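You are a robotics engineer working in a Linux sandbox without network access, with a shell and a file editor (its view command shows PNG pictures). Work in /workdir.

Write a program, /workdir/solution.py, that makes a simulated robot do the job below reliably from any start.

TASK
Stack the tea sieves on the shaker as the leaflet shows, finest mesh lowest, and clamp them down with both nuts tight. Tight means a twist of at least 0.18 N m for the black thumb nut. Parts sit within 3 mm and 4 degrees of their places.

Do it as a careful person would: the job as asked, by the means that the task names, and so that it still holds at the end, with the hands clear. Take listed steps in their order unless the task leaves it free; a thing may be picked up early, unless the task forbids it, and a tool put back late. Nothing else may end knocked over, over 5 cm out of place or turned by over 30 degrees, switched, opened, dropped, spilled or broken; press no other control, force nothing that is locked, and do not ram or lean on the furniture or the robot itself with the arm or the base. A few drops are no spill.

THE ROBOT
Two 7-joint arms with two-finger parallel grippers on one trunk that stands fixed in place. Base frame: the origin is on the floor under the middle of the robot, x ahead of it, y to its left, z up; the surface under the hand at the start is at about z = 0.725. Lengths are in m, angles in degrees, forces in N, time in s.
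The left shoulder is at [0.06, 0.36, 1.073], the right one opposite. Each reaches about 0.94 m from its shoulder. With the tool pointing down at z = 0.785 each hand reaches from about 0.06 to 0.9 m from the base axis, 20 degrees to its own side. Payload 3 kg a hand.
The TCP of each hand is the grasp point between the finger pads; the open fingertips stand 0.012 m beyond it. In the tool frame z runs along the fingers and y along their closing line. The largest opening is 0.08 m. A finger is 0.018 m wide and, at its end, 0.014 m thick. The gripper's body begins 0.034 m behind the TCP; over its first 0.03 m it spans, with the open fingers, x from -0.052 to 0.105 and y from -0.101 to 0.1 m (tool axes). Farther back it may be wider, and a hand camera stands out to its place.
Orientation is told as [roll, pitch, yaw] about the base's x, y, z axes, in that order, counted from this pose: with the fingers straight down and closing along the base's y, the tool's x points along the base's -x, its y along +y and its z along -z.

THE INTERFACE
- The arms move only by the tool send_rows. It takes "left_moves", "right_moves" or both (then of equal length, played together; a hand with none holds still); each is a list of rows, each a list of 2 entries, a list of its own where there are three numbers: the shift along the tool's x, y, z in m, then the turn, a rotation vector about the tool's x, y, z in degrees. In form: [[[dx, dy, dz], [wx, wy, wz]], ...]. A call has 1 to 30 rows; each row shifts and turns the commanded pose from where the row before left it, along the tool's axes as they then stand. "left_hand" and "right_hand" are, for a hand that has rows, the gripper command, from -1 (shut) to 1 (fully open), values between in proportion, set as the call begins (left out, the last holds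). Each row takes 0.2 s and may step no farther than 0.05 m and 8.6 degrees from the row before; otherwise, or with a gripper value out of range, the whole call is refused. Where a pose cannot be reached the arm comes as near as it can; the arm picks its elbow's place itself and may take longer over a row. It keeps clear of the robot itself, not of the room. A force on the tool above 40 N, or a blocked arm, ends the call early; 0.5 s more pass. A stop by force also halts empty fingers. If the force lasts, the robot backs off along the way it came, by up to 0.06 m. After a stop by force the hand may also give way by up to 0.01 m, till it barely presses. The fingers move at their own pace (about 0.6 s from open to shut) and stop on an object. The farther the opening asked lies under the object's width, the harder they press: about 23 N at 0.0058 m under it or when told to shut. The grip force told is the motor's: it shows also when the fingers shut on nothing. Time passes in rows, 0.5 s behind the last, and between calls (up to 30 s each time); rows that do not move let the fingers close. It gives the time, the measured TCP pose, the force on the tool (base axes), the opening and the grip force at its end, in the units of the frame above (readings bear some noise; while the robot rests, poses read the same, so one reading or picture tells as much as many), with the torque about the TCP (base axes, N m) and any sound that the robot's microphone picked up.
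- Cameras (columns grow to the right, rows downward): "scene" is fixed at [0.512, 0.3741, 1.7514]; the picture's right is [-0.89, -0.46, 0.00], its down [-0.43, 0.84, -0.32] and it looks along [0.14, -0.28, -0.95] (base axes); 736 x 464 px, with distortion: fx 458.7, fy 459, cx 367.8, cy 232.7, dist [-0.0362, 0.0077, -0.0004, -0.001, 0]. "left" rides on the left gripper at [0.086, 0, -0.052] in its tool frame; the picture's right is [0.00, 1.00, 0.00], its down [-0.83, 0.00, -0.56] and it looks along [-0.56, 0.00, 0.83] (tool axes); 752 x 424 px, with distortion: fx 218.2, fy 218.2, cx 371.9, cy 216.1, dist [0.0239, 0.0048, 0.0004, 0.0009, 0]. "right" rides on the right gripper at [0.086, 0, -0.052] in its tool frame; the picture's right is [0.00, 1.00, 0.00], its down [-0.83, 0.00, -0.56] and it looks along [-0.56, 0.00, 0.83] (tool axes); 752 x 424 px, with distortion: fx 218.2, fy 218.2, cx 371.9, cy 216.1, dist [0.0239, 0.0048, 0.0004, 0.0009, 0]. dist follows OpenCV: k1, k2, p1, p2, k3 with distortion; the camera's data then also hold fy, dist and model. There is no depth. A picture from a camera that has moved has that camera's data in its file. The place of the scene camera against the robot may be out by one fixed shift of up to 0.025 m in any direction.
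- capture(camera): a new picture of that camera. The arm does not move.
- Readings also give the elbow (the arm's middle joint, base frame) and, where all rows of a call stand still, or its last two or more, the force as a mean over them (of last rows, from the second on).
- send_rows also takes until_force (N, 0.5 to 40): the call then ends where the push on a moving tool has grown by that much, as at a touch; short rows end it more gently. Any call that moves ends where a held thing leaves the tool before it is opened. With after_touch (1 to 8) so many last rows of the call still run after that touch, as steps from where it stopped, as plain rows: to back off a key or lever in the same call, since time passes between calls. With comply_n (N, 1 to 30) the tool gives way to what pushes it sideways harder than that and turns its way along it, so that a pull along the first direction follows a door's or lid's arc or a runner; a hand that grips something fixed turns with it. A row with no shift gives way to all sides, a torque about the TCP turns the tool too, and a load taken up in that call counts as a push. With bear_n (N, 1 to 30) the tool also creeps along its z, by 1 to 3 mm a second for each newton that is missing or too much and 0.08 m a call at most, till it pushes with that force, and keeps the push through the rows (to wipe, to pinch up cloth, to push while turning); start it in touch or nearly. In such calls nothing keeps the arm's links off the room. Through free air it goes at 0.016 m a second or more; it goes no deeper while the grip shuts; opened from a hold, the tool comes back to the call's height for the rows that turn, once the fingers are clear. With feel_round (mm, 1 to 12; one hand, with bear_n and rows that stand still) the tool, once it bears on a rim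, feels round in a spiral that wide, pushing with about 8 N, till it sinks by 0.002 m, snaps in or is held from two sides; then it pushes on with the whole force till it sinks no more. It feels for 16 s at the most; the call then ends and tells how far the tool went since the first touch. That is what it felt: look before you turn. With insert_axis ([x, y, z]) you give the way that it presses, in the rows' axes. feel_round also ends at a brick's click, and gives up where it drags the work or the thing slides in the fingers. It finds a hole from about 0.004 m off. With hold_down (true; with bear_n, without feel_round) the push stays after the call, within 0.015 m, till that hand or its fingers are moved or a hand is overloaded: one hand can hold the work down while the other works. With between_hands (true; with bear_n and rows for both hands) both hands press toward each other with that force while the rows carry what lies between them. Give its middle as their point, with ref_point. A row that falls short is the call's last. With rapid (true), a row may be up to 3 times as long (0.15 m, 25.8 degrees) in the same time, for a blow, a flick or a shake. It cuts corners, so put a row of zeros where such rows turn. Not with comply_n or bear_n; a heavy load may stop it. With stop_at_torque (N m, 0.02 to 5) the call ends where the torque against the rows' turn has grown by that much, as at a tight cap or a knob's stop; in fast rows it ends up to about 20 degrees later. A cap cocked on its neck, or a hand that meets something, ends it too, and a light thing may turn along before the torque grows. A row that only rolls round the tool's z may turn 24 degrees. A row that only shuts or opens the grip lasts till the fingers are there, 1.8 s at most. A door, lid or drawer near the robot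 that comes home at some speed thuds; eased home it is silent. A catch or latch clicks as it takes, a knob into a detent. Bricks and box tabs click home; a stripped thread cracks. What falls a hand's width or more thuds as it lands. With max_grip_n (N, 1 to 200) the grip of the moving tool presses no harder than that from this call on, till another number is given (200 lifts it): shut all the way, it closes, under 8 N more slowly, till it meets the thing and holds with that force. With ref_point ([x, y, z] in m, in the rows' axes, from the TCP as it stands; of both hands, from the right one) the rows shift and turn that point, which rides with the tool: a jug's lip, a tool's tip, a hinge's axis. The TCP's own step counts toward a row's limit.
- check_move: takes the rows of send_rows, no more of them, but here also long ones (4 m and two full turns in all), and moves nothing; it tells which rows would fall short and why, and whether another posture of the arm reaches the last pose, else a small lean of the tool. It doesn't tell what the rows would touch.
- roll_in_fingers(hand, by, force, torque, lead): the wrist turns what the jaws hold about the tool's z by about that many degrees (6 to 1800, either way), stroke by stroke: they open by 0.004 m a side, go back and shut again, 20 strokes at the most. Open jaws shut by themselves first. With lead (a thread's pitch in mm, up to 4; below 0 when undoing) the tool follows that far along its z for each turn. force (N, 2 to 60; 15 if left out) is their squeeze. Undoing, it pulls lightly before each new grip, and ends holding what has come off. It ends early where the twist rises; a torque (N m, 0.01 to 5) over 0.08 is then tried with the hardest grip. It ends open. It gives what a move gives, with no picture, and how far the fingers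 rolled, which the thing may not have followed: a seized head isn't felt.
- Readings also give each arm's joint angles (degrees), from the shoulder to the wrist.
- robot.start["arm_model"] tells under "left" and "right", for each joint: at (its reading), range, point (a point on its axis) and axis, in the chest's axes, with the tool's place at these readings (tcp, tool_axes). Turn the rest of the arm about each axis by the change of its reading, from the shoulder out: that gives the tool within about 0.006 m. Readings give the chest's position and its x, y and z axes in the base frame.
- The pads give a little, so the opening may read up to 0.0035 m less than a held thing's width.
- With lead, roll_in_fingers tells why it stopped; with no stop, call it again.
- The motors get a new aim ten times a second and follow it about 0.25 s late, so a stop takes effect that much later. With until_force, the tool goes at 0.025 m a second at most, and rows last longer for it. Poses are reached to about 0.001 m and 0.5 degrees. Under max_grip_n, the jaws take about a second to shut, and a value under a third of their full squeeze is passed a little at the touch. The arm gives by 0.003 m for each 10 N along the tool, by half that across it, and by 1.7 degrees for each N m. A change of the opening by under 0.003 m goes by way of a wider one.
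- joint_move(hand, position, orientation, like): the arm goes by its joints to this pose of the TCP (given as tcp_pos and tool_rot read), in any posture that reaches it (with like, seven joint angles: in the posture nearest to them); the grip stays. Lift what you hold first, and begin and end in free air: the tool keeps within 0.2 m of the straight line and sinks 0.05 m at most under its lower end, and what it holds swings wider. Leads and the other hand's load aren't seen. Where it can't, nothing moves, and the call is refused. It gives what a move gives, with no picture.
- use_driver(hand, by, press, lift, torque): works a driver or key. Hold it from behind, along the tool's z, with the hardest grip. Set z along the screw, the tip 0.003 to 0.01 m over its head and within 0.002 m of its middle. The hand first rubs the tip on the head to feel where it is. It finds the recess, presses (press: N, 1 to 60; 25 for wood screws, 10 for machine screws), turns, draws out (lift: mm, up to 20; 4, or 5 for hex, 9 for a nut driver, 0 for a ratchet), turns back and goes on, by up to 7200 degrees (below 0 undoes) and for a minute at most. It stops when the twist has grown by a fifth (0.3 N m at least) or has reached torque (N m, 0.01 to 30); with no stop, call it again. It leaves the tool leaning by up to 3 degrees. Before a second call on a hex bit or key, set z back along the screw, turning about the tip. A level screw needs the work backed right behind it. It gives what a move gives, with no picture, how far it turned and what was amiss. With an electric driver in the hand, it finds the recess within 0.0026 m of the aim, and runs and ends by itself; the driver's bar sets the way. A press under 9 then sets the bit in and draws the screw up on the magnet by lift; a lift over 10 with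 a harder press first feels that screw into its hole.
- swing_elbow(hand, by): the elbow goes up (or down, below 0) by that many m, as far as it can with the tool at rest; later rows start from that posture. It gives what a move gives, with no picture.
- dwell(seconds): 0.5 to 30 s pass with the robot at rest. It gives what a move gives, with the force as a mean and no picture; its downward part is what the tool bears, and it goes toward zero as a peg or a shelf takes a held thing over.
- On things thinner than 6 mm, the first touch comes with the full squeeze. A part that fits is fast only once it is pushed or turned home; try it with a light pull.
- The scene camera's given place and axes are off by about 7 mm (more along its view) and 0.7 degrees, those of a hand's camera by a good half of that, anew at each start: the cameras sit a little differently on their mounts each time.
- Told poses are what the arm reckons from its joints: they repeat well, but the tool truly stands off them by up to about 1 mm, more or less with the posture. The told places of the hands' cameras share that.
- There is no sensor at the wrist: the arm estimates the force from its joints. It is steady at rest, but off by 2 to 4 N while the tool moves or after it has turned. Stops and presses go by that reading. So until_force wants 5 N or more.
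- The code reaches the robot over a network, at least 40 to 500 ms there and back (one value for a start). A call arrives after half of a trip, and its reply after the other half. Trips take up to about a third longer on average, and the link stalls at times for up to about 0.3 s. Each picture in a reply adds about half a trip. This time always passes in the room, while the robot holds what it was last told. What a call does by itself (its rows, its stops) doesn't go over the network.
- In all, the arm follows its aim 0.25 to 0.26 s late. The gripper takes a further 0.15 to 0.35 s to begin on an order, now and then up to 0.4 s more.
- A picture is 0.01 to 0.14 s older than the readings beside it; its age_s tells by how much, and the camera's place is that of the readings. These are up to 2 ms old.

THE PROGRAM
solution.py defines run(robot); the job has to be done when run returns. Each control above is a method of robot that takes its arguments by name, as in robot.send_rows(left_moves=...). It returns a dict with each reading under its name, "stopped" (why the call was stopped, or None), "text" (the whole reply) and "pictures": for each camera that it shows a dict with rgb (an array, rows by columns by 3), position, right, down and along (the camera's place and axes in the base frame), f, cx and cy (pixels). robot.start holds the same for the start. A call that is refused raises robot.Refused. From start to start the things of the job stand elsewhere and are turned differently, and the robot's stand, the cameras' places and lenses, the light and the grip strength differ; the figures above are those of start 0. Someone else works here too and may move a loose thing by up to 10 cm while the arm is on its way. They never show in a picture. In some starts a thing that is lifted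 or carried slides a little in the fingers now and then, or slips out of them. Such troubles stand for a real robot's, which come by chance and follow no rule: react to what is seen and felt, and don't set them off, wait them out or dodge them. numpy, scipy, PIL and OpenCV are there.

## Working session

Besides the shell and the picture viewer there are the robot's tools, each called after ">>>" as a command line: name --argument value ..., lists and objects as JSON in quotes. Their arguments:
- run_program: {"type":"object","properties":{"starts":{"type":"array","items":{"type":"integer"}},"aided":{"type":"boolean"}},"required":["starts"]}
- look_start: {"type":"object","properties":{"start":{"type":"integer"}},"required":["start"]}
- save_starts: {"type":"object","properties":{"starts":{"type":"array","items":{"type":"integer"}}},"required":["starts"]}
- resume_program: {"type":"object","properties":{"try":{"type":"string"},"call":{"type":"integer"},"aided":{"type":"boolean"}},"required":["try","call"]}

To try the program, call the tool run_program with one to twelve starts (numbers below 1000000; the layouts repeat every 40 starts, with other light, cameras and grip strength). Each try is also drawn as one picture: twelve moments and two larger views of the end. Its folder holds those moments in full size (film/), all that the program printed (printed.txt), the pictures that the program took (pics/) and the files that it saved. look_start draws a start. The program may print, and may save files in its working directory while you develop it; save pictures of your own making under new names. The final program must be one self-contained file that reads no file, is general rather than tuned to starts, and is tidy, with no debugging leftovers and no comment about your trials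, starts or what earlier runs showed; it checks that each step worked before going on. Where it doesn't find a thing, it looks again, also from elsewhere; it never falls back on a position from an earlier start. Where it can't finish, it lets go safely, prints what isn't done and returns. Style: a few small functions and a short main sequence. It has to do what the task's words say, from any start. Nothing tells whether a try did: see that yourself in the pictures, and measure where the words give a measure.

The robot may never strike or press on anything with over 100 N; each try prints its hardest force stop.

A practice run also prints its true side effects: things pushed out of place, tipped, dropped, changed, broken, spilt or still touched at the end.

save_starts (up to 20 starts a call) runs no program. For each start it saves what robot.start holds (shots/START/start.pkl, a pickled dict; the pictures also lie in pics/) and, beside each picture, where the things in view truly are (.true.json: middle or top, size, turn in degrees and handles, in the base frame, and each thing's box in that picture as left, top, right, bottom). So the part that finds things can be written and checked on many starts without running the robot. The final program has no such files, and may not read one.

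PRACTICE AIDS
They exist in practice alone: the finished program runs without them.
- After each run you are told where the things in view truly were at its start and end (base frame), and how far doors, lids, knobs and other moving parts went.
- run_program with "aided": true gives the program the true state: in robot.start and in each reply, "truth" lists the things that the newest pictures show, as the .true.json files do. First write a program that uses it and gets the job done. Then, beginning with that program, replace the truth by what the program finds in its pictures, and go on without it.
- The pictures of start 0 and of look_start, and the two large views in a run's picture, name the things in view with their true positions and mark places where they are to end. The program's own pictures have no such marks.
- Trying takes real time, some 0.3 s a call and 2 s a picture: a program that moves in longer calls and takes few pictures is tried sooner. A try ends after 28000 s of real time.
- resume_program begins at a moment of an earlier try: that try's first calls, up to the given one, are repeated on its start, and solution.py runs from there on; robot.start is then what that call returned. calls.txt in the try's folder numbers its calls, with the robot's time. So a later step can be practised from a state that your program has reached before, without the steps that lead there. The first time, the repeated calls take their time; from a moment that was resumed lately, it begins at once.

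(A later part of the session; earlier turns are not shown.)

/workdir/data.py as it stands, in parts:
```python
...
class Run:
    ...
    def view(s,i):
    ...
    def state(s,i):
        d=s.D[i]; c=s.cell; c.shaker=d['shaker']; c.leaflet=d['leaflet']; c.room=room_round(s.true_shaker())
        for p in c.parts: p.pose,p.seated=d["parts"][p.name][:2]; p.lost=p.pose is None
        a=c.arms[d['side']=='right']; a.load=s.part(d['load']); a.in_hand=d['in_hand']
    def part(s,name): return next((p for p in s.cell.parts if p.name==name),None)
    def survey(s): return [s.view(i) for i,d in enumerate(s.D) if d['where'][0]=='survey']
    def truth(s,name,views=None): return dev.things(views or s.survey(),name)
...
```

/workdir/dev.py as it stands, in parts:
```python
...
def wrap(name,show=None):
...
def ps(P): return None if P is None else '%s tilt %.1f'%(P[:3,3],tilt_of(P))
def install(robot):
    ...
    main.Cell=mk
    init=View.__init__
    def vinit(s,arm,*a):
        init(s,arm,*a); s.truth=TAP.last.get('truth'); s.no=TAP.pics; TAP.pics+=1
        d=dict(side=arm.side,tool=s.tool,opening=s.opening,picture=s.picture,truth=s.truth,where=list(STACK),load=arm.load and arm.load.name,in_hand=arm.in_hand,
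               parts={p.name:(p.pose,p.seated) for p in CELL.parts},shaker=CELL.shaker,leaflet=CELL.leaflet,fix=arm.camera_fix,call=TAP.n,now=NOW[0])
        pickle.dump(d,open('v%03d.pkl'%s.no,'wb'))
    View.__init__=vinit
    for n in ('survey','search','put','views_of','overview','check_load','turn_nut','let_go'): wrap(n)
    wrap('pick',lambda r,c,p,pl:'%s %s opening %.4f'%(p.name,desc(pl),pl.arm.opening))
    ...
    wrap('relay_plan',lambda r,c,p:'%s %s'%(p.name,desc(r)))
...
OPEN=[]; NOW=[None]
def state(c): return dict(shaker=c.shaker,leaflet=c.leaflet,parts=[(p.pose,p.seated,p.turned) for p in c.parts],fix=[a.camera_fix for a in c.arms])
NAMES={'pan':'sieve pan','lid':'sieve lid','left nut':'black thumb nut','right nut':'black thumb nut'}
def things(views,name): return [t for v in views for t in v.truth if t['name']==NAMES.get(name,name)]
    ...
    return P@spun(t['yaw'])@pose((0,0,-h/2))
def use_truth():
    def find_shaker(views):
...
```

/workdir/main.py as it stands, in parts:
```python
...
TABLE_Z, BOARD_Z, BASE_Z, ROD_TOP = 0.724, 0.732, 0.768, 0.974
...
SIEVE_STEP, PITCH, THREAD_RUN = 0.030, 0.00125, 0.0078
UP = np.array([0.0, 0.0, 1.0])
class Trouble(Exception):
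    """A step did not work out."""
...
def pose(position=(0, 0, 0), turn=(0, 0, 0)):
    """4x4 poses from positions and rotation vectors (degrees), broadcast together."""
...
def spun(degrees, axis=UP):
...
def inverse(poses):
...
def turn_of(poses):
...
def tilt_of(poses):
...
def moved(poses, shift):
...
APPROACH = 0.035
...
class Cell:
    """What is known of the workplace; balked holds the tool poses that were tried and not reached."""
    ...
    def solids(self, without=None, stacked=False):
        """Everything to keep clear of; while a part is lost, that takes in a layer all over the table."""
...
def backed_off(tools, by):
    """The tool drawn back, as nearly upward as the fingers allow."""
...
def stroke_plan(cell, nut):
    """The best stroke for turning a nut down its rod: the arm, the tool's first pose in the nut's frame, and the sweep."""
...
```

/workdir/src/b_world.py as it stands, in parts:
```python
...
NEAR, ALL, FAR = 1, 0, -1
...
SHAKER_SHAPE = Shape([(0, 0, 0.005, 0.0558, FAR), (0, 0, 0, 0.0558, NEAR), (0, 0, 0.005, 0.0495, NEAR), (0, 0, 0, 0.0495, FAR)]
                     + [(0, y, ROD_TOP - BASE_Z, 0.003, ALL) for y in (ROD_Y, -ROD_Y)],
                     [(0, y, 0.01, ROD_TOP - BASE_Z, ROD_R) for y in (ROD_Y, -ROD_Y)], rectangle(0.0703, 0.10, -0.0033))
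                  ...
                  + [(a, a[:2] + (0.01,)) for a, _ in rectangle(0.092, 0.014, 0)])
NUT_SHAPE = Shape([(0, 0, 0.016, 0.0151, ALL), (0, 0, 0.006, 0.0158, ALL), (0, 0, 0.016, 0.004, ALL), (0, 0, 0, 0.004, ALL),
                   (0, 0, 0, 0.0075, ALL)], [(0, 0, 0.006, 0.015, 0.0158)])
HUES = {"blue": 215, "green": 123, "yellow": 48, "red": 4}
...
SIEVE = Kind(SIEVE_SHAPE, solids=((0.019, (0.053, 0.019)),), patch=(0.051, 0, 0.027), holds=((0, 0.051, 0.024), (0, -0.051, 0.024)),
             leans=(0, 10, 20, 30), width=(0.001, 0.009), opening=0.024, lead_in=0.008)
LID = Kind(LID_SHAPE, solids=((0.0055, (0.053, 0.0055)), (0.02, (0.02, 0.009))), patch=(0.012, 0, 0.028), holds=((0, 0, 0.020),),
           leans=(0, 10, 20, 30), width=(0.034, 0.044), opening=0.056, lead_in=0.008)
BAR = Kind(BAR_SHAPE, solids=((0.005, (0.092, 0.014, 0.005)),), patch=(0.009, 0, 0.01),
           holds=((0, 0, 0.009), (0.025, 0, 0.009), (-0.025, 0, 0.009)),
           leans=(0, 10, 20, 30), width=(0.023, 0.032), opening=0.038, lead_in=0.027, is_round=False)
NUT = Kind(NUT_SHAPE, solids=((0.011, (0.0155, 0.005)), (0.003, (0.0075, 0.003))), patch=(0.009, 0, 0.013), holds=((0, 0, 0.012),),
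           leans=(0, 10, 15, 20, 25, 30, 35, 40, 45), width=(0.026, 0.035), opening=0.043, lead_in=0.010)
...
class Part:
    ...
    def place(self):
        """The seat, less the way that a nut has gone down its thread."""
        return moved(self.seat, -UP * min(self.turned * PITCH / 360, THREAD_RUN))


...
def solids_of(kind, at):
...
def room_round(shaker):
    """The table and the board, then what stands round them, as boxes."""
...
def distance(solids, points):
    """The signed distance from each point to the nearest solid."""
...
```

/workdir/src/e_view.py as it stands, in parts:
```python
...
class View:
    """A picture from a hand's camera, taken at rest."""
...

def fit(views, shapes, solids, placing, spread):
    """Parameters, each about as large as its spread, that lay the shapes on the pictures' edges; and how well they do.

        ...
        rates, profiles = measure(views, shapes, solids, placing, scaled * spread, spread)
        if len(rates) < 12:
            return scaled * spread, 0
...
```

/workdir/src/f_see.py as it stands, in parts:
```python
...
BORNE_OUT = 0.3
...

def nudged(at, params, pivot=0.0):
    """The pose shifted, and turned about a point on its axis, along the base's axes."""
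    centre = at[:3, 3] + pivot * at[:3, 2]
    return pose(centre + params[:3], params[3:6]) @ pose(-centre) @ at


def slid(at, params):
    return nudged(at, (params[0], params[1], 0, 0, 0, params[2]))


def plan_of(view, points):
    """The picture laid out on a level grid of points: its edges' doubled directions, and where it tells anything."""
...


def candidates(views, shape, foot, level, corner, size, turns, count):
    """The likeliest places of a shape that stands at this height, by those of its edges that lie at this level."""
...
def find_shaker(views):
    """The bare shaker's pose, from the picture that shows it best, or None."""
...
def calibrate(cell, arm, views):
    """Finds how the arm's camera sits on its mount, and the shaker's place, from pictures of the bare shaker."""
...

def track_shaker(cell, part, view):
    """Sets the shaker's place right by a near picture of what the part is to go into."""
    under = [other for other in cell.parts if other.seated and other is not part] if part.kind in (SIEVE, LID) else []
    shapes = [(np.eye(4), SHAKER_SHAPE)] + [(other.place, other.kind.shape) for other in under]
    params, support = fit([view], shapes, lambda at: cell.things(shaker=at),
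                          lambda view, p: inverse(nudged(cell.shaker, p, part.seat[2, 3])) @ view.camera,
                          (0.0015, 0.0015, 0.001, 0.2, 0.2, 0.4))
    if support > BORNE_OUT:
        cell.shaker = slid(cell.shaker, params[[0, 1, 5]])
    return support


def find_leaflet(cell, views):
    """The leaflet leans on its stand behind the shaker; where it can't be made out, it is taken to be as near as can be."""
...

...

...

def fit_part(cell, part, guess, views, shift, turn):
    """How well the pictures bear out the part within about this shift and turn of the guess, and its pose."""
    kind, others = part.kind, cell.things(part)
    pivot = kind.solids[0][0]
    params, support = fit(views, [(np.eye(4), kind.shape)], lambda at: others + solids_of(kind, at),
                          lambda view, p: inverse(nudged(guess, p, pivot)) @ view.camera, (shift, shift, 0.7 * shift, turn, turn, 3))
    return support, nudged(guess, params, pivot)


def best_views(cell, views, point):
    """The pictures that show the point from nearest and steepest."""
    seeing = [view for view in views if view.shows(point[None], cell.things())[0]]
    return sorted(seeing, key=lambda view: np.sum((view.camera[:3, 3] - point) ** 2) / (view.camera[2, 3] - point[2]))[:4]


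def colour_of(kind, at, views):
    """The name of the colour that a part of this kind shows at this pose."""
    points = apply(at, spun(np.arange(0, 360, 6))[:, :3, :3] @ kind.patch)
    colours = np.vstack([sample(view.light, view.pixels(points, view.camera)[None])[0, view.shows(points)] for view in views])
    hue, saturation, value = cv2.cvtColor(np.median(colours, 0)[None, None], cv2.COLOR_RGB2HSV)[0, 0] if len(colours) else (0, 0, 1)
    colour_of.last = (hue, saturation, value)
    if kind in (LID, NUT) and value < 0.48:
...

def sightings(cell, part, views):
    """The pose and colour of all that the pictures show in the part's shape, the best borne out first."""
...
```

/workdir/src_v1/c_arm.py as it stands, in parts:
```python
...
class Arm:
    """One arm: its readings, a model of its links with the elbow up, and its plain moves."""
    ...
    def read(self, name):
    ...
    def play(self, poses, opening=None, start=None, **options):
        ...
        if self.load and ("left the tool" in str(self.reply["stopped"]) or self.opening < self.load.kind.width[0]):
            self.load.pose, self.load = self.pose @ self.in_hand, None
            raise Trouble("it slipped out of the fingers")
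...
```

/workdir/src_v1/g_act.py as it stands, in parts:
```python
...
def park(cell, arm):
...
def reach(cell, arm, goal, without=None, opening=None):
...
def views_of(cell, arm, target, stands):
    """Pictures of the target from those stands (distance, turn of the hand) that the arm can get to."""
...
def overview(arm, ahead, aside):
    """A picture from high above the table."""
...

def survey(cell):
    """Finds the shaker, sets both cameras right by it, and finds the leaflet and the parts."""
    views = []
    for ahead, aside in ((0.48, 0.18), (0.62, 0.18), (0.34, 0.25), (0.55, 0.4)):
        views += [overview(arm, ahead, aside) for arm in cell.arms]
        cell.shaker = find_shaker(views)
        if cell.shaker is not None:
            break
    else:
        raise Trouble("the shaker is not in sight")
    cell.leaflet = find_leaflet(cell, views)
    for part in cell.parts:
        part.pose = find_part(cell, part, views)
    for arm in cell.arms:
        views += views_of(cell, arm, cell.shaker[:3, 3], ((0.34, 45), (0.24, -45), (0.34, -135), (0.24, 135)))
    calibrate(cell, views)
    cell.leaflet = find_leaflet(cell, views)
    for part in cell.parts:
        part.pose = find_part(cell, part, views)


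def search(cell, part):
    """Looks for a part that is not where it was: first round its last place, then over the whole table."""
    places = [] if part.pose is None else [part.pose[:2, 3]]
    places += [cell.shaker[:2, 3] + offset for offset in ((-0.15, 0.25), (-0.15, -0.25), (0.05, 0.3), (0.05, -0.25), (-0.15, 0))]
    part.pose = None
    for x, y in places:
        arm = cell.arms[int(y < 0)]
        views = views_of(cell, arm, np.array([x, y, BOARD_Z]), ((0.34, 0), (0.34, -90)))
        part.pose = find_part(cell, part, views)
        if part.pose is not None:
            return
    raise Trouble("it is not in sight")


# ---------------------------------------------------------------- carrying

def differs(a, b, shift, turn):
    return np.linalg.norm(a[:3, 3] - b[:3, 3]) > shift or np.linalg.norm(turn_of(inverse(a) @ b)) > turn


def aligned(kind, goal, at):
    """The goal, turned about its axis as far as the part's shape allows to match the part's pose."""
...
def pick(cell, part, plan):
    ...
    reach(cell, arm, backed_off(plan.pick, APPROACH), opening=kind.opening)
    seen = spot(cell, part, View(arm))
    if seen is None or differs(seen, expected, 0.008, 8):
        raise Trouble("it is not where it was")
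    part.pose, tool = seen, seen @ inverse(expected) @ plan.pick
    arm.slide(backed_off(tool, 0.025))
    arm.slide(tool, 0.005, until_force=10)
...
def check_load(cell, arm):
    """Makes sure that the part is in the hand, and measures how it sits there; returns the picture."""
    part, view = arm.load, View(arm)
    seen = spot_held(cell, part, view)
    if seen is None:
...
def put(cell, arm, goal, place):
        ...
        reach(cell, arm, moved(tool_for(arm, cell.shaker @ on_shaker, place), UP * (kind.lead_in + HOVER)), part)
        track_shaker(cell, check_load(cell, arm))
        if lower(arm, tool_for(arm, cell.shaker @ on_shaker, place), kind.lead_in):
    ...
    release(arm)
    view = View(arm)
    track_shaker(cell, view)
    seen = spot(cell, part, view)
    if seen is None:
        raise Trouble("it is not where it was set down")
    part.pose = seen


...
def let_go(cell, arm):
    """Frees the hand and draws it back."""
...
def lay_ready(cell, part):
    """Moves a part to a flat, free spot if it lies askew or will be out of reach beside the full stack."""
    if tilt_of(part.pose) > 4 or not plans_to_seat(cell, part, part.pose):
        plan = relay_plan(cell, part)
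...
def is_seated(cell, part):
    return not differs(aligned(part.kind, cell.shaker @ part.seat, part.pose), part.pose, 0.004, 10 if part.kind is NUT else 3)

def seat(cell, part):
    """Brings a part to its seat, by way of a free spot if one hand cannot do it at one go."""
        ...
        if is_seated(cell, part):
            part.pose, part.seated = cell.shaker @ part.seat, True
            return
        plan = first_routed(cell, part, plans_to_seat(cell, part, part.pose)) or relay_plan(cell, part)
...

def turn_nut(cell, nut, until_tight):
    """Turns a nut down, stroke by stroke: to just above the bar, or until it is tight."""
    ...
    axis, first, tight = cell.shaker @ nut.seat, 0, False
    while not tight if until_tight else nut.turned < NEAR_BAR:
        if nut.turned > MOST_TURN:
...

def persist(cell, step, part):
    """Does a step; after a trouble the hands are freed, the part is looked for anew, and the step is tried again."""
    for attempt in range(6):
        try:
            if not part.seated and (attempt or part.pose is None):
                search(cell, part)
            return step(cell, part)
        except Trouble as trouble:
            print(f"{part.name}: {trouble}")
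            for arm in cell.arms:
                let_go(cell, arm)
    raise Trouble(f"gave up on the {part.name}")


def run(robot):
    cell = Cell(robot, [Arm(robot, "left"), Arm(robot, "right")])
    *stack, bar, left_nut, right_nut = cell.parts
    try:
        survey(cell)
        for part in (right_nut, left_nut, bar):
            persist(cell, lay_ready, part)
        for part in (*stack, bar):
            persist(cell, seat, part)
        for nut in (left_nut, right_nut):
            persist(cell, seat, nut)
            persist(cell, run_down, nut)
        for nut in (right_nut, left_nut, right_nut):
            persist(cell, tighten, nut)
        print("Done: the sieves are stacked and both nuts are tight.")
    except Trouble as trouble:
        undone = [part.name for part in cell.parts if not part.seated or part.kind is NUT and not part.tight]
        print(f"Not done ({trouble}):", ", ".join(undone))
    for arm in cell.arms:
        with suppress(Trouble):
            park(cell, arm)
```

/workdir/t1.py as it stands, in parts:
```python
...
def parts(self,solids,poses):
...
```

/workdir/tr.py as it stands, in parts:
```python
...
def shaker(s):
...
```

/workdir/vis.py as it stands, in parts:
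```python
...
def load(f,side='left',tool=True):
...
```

View /workdir/v/a.png

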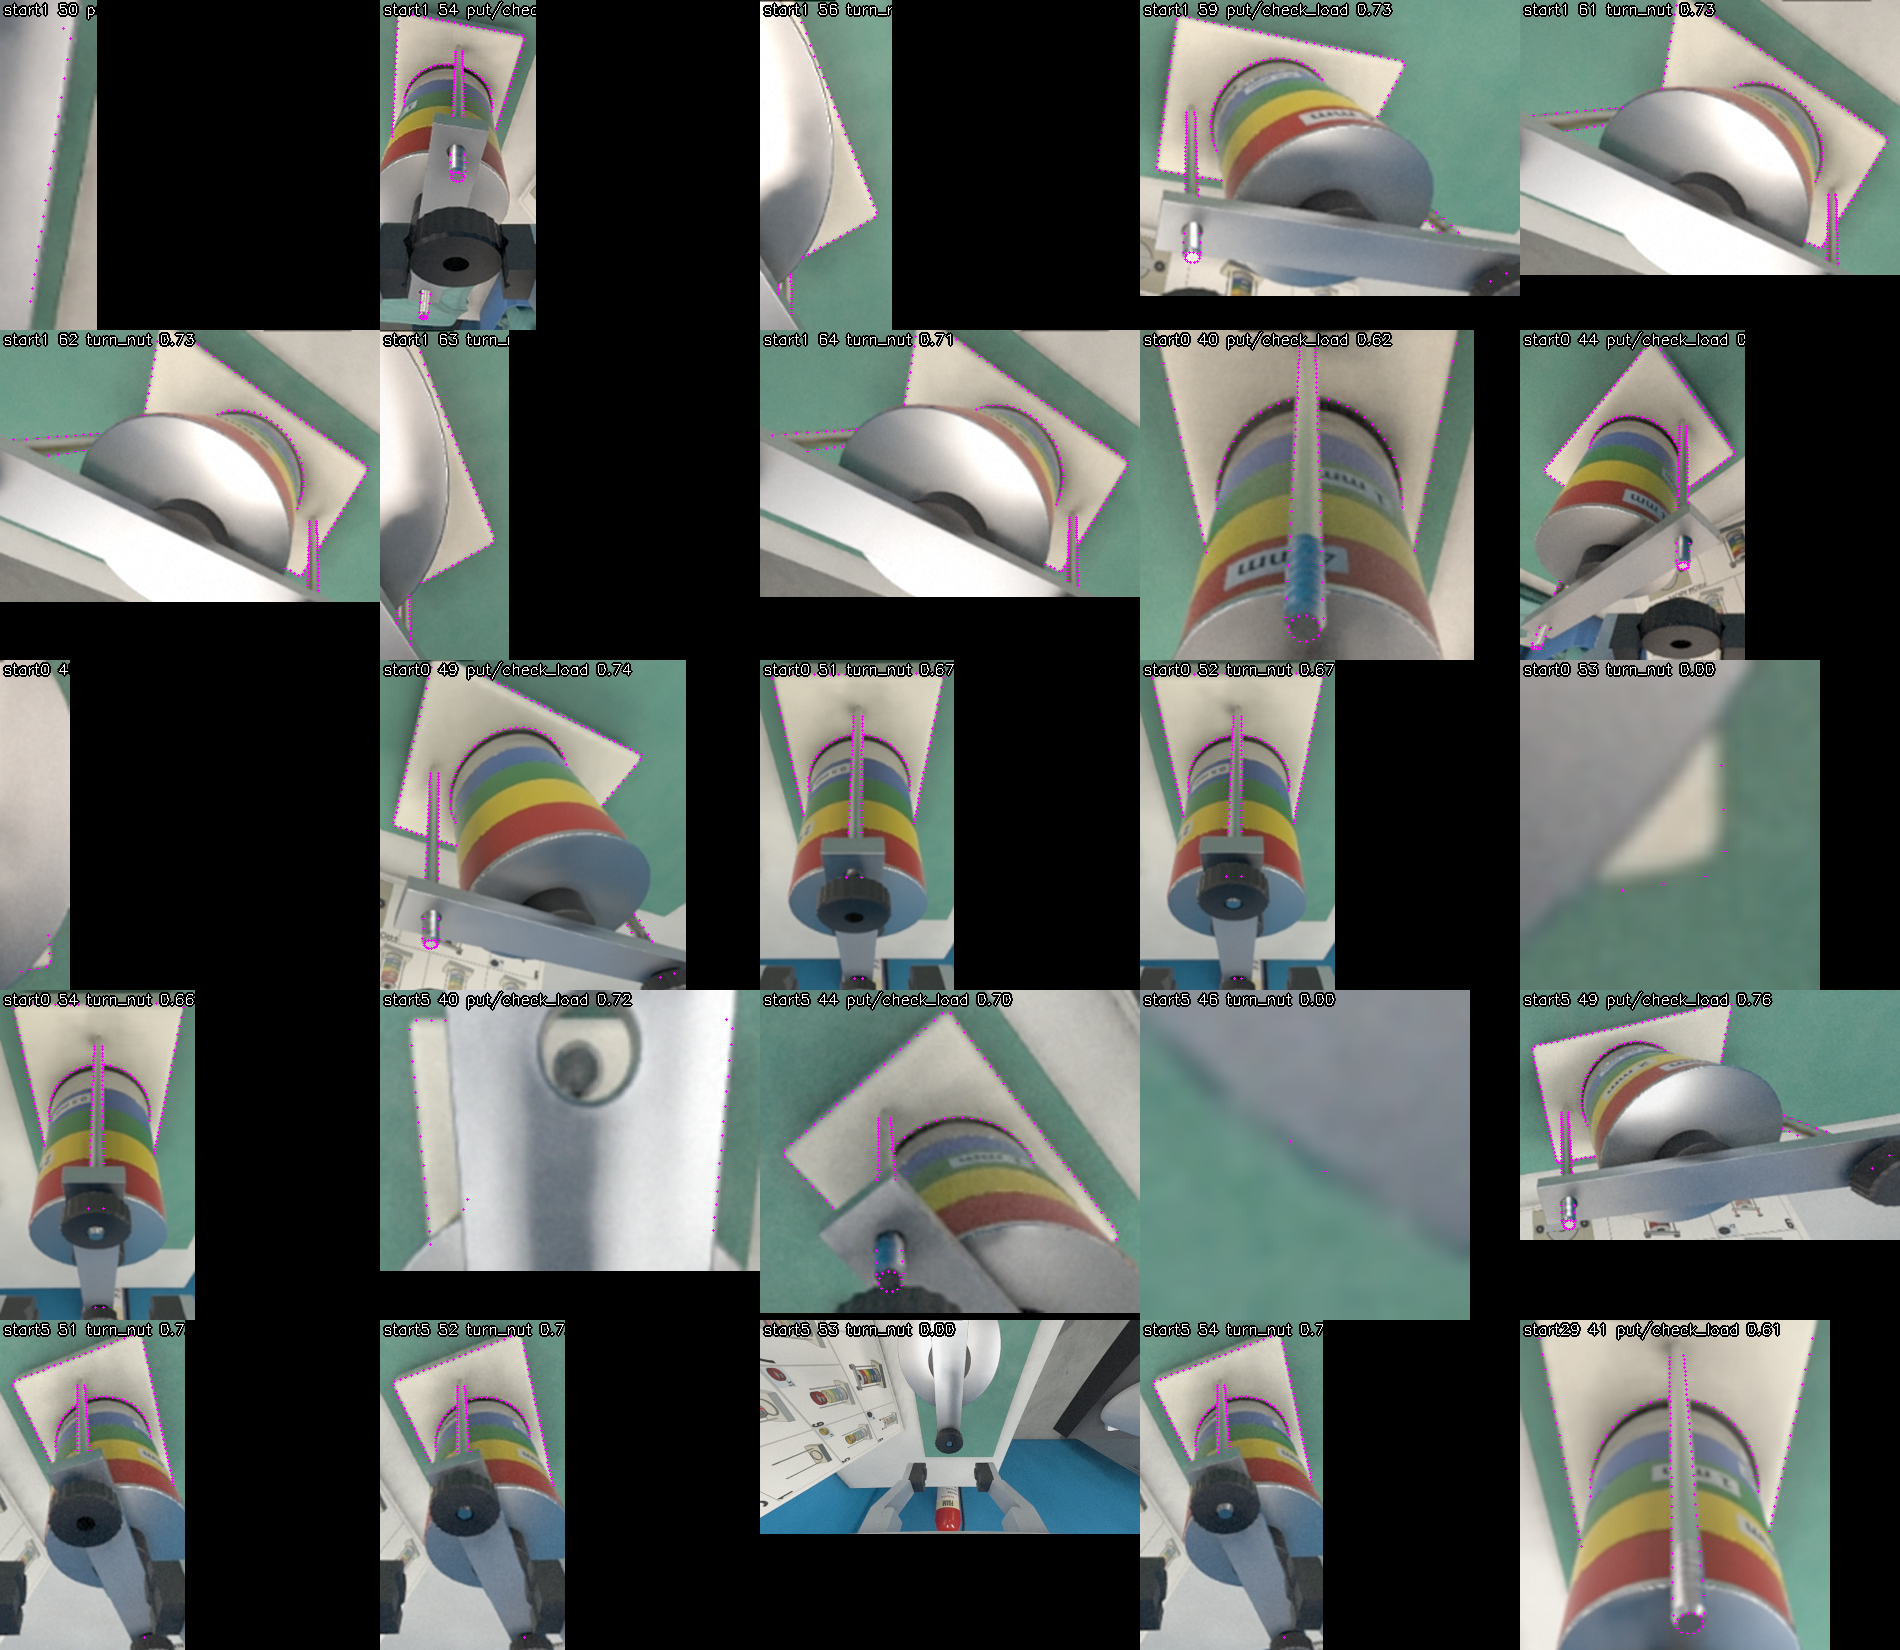

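```bash
cd /workdir; python3 - <<'E'
def rd(f): return open('src/'+f).read()
def wr(f,s): open('src/'+f,'w').write(s)
def sub(f,a,b):
    s=rd(f); assert a in s,(f,a); wr(f,s.replace(a,b))
def between(f,a,b,new):
    s=rd(f); i=s.index(a); j=s.index(b,i) if b else len(s); wr(f,s[:i]+new+s[j:])
sub('b_world.py','(0, 0, 0.016, 0.0151, ALL), (0, 0, 0.006, 0.0158, ALL)','(0, 0, 0.016, 0.0152, ALL), (0, 0, 0.006, 0.0159, ALL)')
sub('b_world.py','[(0, 0, 0.006, 0.015, 0.0158)]','[(0, 0, 0.006, 0.015, 0.016)]')
sub('c_arm.py','self.load.pose, self.load = self.pose @ self.in_hand, None','self.load.pose, self.load.lost, self.load = self.pose @ self.in_hand, True, None')
sub('e_view.py','def fit(views, shapes, solids, placing, spread):','def fit(views, shapes, solids, placing, spread, fewest=12):')
sub('e_view.py','if len(rates) < 12:','if len(rates) < fewest:')
between('f_see.py','def nudged','def plan_of','''def nudged(at, params, pivot=0.0):
    """The pose shifted along its own axes, and turned about a point this far up its z."""
    return at @ pose(pivot * UP + params[:3], params[3:6]) @ pose(-pivot * UP)


def slid(at, params):
    """The pose shifted and turned in the level."""
    return pose(at[:3, 3] + (params[0], params[1], 0), params[2] * UP) @ pose(-at[:3, 3]) @ at


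''')
between('f_see.py','def track_shaker','def find_leaflet','''def track_shaker(cell, part, view):
    """Sets the shaker's place right by a near picture, if that shows enough of what the part is to go into."""
    under = [other for other in cell.parts if other.seated] if part.kind in (SIEVE, LID) else []
    shapes = [(np.eye(4), SHAKER_SHAPE)] + [(other.place, other.kind.shape) for other in under]
    params, support = fit([view], shapes, lambda at: cell.things(shaker=at),
                          lambda view, p: inverse(nudged(cell.shaker, p, part.seat[2, 3])) @ view.camera,
                          (0.0012, 0.0012, 0.001, 0.2, 0.2, 0.25), fewest=70)
    if support > 0.45:
        cell.shaker = nudged(cell.shaker, params * (1, 1, 0, 0, 0, 1))
    return support


''')
between('f_see.py','def fit_part','def best_views','''def fit_part(cell, part, guess, views, shift, turn):
    """How well the pictures bear out the part within about this shift and turn of the guess, and its pose."""
    kind, others = part.kind, cell.things(part)
    pivot, spread = kind.solids[0][0], (shift, shift, 0.7 * shift, turn if kind.is_round else turn / 4, turn, 0.1 if kind.is_round else 3)
    params, support = fit(views, [(np.eye(4), kind.shape)], lambda at: others + solids_of(kind, at),
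                          lambda view, p: inverse(nudged(guess, p, pivot)) @ view.camera, spread)
    return support, nudged(guess, params, pivot)


def spot(cell, part, guess, views):
    """The part's pose from near pictures, or None if it does not lie about as guessed; a poor fit is tried from other tilts."""
    best, sway = fit_part(cell, part, guess, views, 0.004, 5), 28 if part.kind is NUT else 6
    for turn in [(0, sway), (0, -sway)] + [(sway, 0), (-sway, 0)] * part.kind.is_round + [(180, 0)] * (part.kind is NUT):
        if best[0] < 0.62:
            support, at = fit_part(cell, part, nudged(guess, (0, 0, 0, *turn, 0), part.kind.solids[0][0]), views, 0.004, 0.6 * sway)
            best = max(best, (support - 0.03, at), key=first)
    spot.last = best[0]
    return best[1] if best[0] > 0.36 else None


''')
between('f_see.py','def sightings',None,'''def sightings(cell, part, views, ledges):
    """The pose and colour of all that the pictures show in the part's shape, on the table or on these ledges of the shaker."""
    kind, middle, found = part.kind, cell.shaker[:2, 3], []
    level, turns = kind.shape.circles[0][2], [0] if kind.is_round else np.arange(0, 180, 5)
    guesses = candidates(views, kind.shape, BOARD_Z - 0.002, level, middle - (0.34, 0.6), (0.66, 1.28), turns, 8)
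    for ledge in ledges:
        guesses += candidates(views, kind.shape, ledge, level, middle - (0.14, 0.17), (0.28, 0.34), turns, 3)
    for guess in guesses:
        seeing = best_views(cell, views, guess[:3, 3] + level * UP)
        support, at = fit_part(cell, part, guess, seeing, 0.005, 15 if kind is NUT else 7)
        if support > BORNE_OUT:
            found.append((support, at, colour_of(kind, at, seeing)))
    return [entry[1:] for entry in sorted(found, key=first, reverse=True)]


def find_parts(cell, views, ledges=()):
    """Finds those of the lost parts that the pictures show."""
    for kind in (LID, SIEVE, BAR, NUT):
        wanted = [part for part in cell.parts if part.lost and part.kind is kind]
        for at, colour in sightings(cell, wanted[0], views, ledges) if wanted else ():
            part = next((part for part in wanted if part.lost and part.colour == colour), None)
            if part and distance(cell.things(), at[:3, 3] + kind.solids[0][0] * at[:3, 2]) > -0.002:
                part.pose, part.lost = at, False
''')
between('g_act.py','def survey','# ---------------------------------------------------------------- carrying','''def survey(cell):
    """Finds the shaker, sets both cameras right by it, and finds the leaflet and the parts."""
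    views = []
    for ahead, aside in ((0.48, 0.18), (0.62, 0.18), (0.34, 0.25), (0.55, 0.4)):
        views += [overview(arm, ahead, aside) for arm in cell.arms]
        cell.shaker = find_shaker(views[-2:])
        if cell.shaker is not None:
            break
    else:
        raise Trouble("the shaker is not in sight")
    for arm in cell.arms:
        cell.room, cell.leaflet = room_round(cell.shaker), find_leaflet(cell, views)
        views += views_of(cell, arm, cell.shaker[:3, 3], ((0.34, 45), (0.24, -45), (0.34, -135), (0.24, 135)))
        if calibrate(cell, arm, [view for view in views if view.arm is arm]) < 0.45:
            raise Trouble(f"the {arm.side} camera does not make out the shaker")
    find_parts(cell, views)
    left, right = cell.parts[-2:]
    if not (left.lost or right.lost) and left.pose[1, 3] < right.pose[1, 3]:
        left.pose, right.pose = right.pose, left.pose


def nearer_arm(cell, point):
    return cell.arms[int(point[1] < 0)]


def search(cell, part):
    """Looks for a lost part: first round its last place, then over the whole table."""
    places = [] if part.pose is None else [part.pose[:2, 3]]
    places += [cell.shaker[:2, 3] + offset for offset in ((-0.15, 0.25), (-0.15, -0.25), (0.05, 0.3), (0.05, -0.25), (-0.15, 0), (0.1, 0))]
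    tops = [at[2, 3] + half[-1] for other in cell.parts if other.seated and other.kind is not NUT
            for at, half in solids_of(other.kind, cell.shaker @ other.seat)]
    for place in places:
        views = views_of(cell, nearer_arm(cell, place), np.r_[place, BOARD_Z], ((0.34, 30), (0.34, -60), (0.34, -150)))
        if views:
            find_parts(cell, views, [BASE_Z] + tops[-3:])
        if not part.lost:
            return
    raise Trouble("it is not in sight")


def look_at(cell, part, views):
    """Brings the part's pose up to date from near pictures."""
    seen = spot(cell, part, part.pose, views)
    if seen is None:
        part.lost, part.seated = True, False
        raise Trouble("it is not where it was")
    part.pose = seen


''')
sub('g_act.py','''    seen = spot(cell, part, View(arm))
    if seen is None or differs(seen, expected, 0.008, 8):
        raise Trouble("it is not where it was")
    part.pose, tool = seen, seen @ inverse(expected) @ plan.pick
''','''    look_at(cell, part, [View(arm)])
    if differs(aligned(kind, part.pose, expected), expected, 0.008, 8):
        raise Trouble("it lies otherwise than was thought")
    tool = aligned(kind, part.pose, expected) @ inverse(expected) @ plan.pick
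''')
sub('g_act.py','seen = spot_held(cell, part, view)','seen = spot(cell, part, view.tool @ arm.in_hand, [view])')
sub('g_act.py','track_shaker(cell, check_load(cell, arm))','track_shaker(cell, part, check_load(cell, arm))')
sub('g_act.py','''    view = View(arm)
    track_shaker(cell, view)
    seen = spot(cell, part, view)
    if seen is None:
        raise Trouble("it is not where it was set down")
    part.pose = seen
''','''    view = View(arm)
    look_at(cell, part, [view])
    track_shaker(cell, part, view)
''')
sub('g_act.py','''    if tilt_of(part.pose) > 4 or not''','''    views = views_of(cell, nearer_arm(cell, part.pose[:3, 3]), part.pose[:3, 3], [(0.15, -45)])
    if views:
        look_at(cell, part, views)
    if tilt_of(part.pose) > 6 or not''')
sub('g_act.py','''    return not differs(aligned(part.kind, cell.shaker @ part.seat, part.pose), part.pose, 0.004, 10 if part.kind is NUT else 3)''',
'''    shift, turn = (0.005, 10) if part.kind is NUT else (0.0035, 3)
    return part.seated or not differs(aligned(part.kind, cell.shaker @ part.seat, part.pose), part.pose, shift, turn)''')
sub('g_act.py','''            part.pose, part.seated = cell.shaker @ part.seat, True
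''','''            part.seated = True
''')
sub('g_act.py','0.0078','THREAD_RUN')
between('g_act.py','def turn_nut','    while not tight','''def axis_of(cell, nut, arm, hold, sweep):
    """The nut's seat, centred by a look from each end of the stroke; the look also shows whether it has gone down its thread."""
    axis, views = cell.shaker @ nut.seat, []
    for angle in (min(sweep, 180), 0):
        reach(cell, arm, backed_off(axis @ spun(-angle) @ hold, APPROACH), opening=NUT.opening)
        views.append(View(arm))
    nut.pose = cell.shaker @ nut.place
    look_at(cell, nut, views)
    *off, up = (nut.pose - cell.shaker @ nut.place)[:3, 3] + 0.011 * (nut.pose[:3, 2] - UP)
    if np.hypot(*off) > 0.005 or tilt_of(nut.pose) > 10:
        nut.seated, nut.turned = False, 0
        raise Trouble("it is not on its rod")
    if abs(up) > 0.003:
        nut.turned = max((axis - nut.pose)[2, 3], 0) * 360 / PITCH
    return moved(axis, (*off, 0))


def turn_nut(cell, nut, until_tight):
    """Turns a nut down, stroke by stroke: to just above the bar, or until it is tight."""
    seat(cell, nut)
    arm, hold, sweep = stroke_plan(cell, nut)
    axis, step, first, tight = axis_of(cell, nut, arm, hold, sweep), 16 if tilt_of(hold) > 179.5 else 8, 0, False
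''')
between('g_act.py','def persist',None,'''def persist(cell, step, part):
    """Does a step; after a trouble the hands are freed, what is lost is looked for, and the step is tried again."""
    for _ in range(8):
        for other in cell.parts:
            if other.lost:
                search(cell, other)
        try:
            return step(cell, part)
        except Trouble as trouble:
            print(f"{part.name}: {trouble}")
            for arm in cell.arms:
                let_go(cell, arm)
    raise Trouble(f"gave up on the {part.name}")


def run(robot):
    cell = Cell(robot, [Arm(robot, "left"), Arm(robot, "right")])
    *stack, bar, left_nut, right_nut = cell.parts
    try:
        survey(cell)
        for part in (right_nut, left_nut, bar):
            persist(cell, lay_ready, part)
        for part in (*stack, bar):
            persist(cell, seat, part)
        for nut in (left_nut, right_nut):
            persist(cell, run_down, nut)
        for nut in (right_nut, left_nut, right_nut):
            persist(cell, tighten, nut)
        print("Done: the sieves are stacked and both nuts are tight.")
    except Trouble as trouble:
        undone = [part.name for part in cell.parts if not part.seated or part.kind is NUT and not part.tight]
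        print(f"Not done ({trouble}):", ", ".join(undone))
    for arm in cell.arms if cell.room else ():
        with suppress(Trouble):
            park(cell, arm)
''')
sub('g_act.py','raise Trouble("it is not in sight")','raise Trouble(f"the {part.name} is not in sight")')
s=open('dev.py').read()
s=s[:s.index('def use_truth')]
s=s.replace("parts={p.name:(p.pose,p.seated)","parts={p.name:(p.pose,p.seated,p.lost,p.turned)")
s=s.replace("'turn_nut','let_go'): wrap(n)","""'turn_nut','let_go','lay_ready'): wrap(n)
    def err(p,P,views):
        T=things([v for v in views if v.truth],p.name)
        if P is None or not T: return ps(P)
        ctr=P[:3,3]+P[:3,2]*T[0]['size'][2]/2; T=min(T,key=lambda t:np.linalg.norm(t['centre']-ctr))
        return 'err %s tilt %.1f/%d'%(((ctr-T['centre'])*1e3+(0,0,.9)).round(1),tilt_of(P),T['tilt'])
    wrap('spot',lambda r,c,p,g,v:'%s v%d %s %.2f %s moved %s'%(p.name,v[-1].no,STACK[-3:-1],main.spot.last,err(p,r,v),None if r is None else ((r-g)[:3,3]*1e3).round(1)))
    wrap('find_parts',lambda r,c,v,*a:''.join('\\n      %s %s %s'%(p.name,'LOST' if p.lost else p.pose[:3,3].round(3),'' if p.lost else err(p,p.pose,v)) for p in c.parts if not p.seated))
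    wrap('track_shaker',lambda r,c,p,v:'%.2f %s %.2f'%(r,c.shaker[:2,3],turn_of(c.shaker)[2]))
    wrap('calibrate',lambda r,c,a,v:'%.2f n%d %s %s %s'%(r,len(v),c.shaker[:2,3],a.camera_fix[:3,3],turn_of(a.camera_fix)))
    wrap('axis_of',lambda r,c,n,*a:'off %s z %.4f turned %d'%((r-c.shaker@n.seat)[:2,3]*1e3,n.pose[2,3],n.turned))""")
s=s.replace("parts=[(p.pose,p.seated,p.turned) for p in c.parts]","room=c.room,parts=[(p.pose,p.seated,p.turned,p.lost) for p in c.parts]")
open('dev.py','w').write(s)
s=open('data.py').read()
s=s.replace('p.lost=p.pose is None','p.lost=p.pose is None or d["parts"][p.name][2:3]==(True,); p.turned=(d["parts"][p.name]+(0,0))[3]')
open('data.py','w').write(s)
E
./build.sh; cat solution.py; cat > t7.py <<'E'
from data import *
R=Run('020_start26'); c=R.cell
for a,f in zip(c.arms,pickle.load(open(R.dir+'/fix.pkl','rb'))): a.camera_fix=f
for i in range(9,len(R.D)): print(i,R.D[i]['where'],R.D[i]['now'])
R.state(13); p=R.part('right nut'); P=spot(c,p,p.pose,[R.view(13)]); print(spot.last,P[:3,3],tilt_of(P))
R=Run('020_start5'); c=R.cell
for a,f in zip(c.arms,pickle.load(open(R.dir+'/fix.pkl','rb'))): a.camera_fix=f
R.state(10); p=R.part('right nut'); print(p.pose[:3,3]); P=spot(c,p,pose(p.pose[:3,3]+.008*(p.pose[:3,2]-UP)),[R.view(10)]); print(spot.last,P[:3,3],tilt_of(P))
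E
python3 t7.py; python3 t3.py 020_start5 | tail -12; python3 t6.py | tail -42 | grep -v nut
```

```text
import sys; sys.path.insert(0,'/workdir')
import main, dev
def run(robot):
    tap=dev.install(robot); dev.use_truth(); main.run(tap)
9 ['survey', 'views_of'] None
10 ['pick'] right nut
11 ['search', 'views_of'] right nut
12 ['search', 'views_of'] right nut
13 ['pick'] right nut
14 ['search', 'views_of'] right nut
15 ['search', 'views_of'] right nut
16 ['search', 'views_of'] right nut
17 ['search', 'views_of'] right nut
18 ['search', 'views_of'] right nut
19 ['search', 'views_of'] right nut
20 ['search', 'views_of'] right nut
21 ['search', 'views_of'] right nut
22 ['search', 'views_of'] right nut
23 ['search', 'views_of'] right nut
24 ['search', 'views_of'] right nut
25 ['search', 'views_of'] right nut
26 ['search', 'views_of'] right nut
27 ['search', 'views_of'] right nut
28 ['search', 'views_of'] right nut
29 ['search', 'views_of'] right nut
30 ['search', 'views_of'] right nut
31 ['search', 'views_of'] right nut
32 ['search', 'views_of'] right nut
33 ['search', 'views_of'] right nut
34 ['search', 'views_of'] right nut
35 ['search', 'views_of'] right nut
36 ['search', 'views_of'] right nut
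37 ['search', 'views_of'] right nut
38 ['search', 'views_of'] right nut
39 ['search', 'views_of'] right nut
40 ['search', 'views_of'] right nut
41 ['search', 'views_of'] right nut
42 ['search', 'views_of'] right nut
43 ['search', 'views_of'] right nut
44 ['search', 'views_of'] right nut
45 ['search', 'views_of'] right nut
46 ['search', 'views_of'] right nut
47 ['search', 'views_of'] right nut
48 ['search', 'views_of'] right nut
49 ['search', 'views_of'] right nut
50 ['search', 'views_of'] right nut
51 ['search', 'views_of'] right nut
52 ['search', 'views_of'] right nut
53 ['search', 'views_of'] right nut
54 ['search', 'views_of'] right nut
55 ['search', 'views_of'] right nut
0.5724976652276191 [0.8033 0.1655 0.7405] 179.0056775678357
[0.702  0.278  0.7308]
0.5109282327344543 [0.7009 0.2776 0.7305] 39.24144809171751
      left nut 0.43 steel [189.1461   0.0251   1.0227] clamp bar 76
      left nut 0.33 steel [47.1441  0.143   0.6559] black thumb nut 79
  8.7s
   pan [-0.6  0.9 -1.7] tilt 3.6/0
   blue sieve [-0.8  0.8 -2.5] tilt 2.1/0
   green sieve [ 1.   1.8 -2. ] tilt 8.2/7
   yellow sieve [ 0.4  1.2 -2.4] tilt 1.4/0
   red sieve [-0.2 -0.1 -0.7] tilt 0.6/0
   lid [-0.5 -0.1 -0.7] tilt 0.3/0
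   clamp bar [-0.6  0.2 -1.5] tilt 1.8/0
   left nut [-0.6  0.5 -1.2] tilt 1.0/0
   right nut [ 0.6 -0.4 -5. ] tilt 10.6/39
start1 50 put/check_load 0.00        clamp bar    shaker err [0.4 1. ] yaw -0.03 rel [-2.   0.2]
start0 40 put/check_load 0.62        clamp bar    shaker err [0.4 0.3] yaw 0.19 rel [-0.  -0.4]
start5 40 put/check_load 0.00        clamp bar    shaker err [-0.2 -1.1] yaw 0.17 rel [-0.7  2.2]
start29 41 put/check_load 0.61       clamp bar    shaker err [0.1 1.6] yaw -0.30 rel [-0.8 -0.5]
('bar', 'put/check_load')        4 [ 0.3  1.1  1.1  1.2 43.6] 0.0
('lid', 'put/check_load')        4 [ 0.5  0.8  0.5  0.3 63.3] 60.0
('pan', 'put/check_load')        4 [ 0.7  0.6  0.3  0.3 75.8] 73.0
('sieve', 'put/check_load')      16 [ 0.6  0.9  0.5  0.5 68.2] 57.0
```

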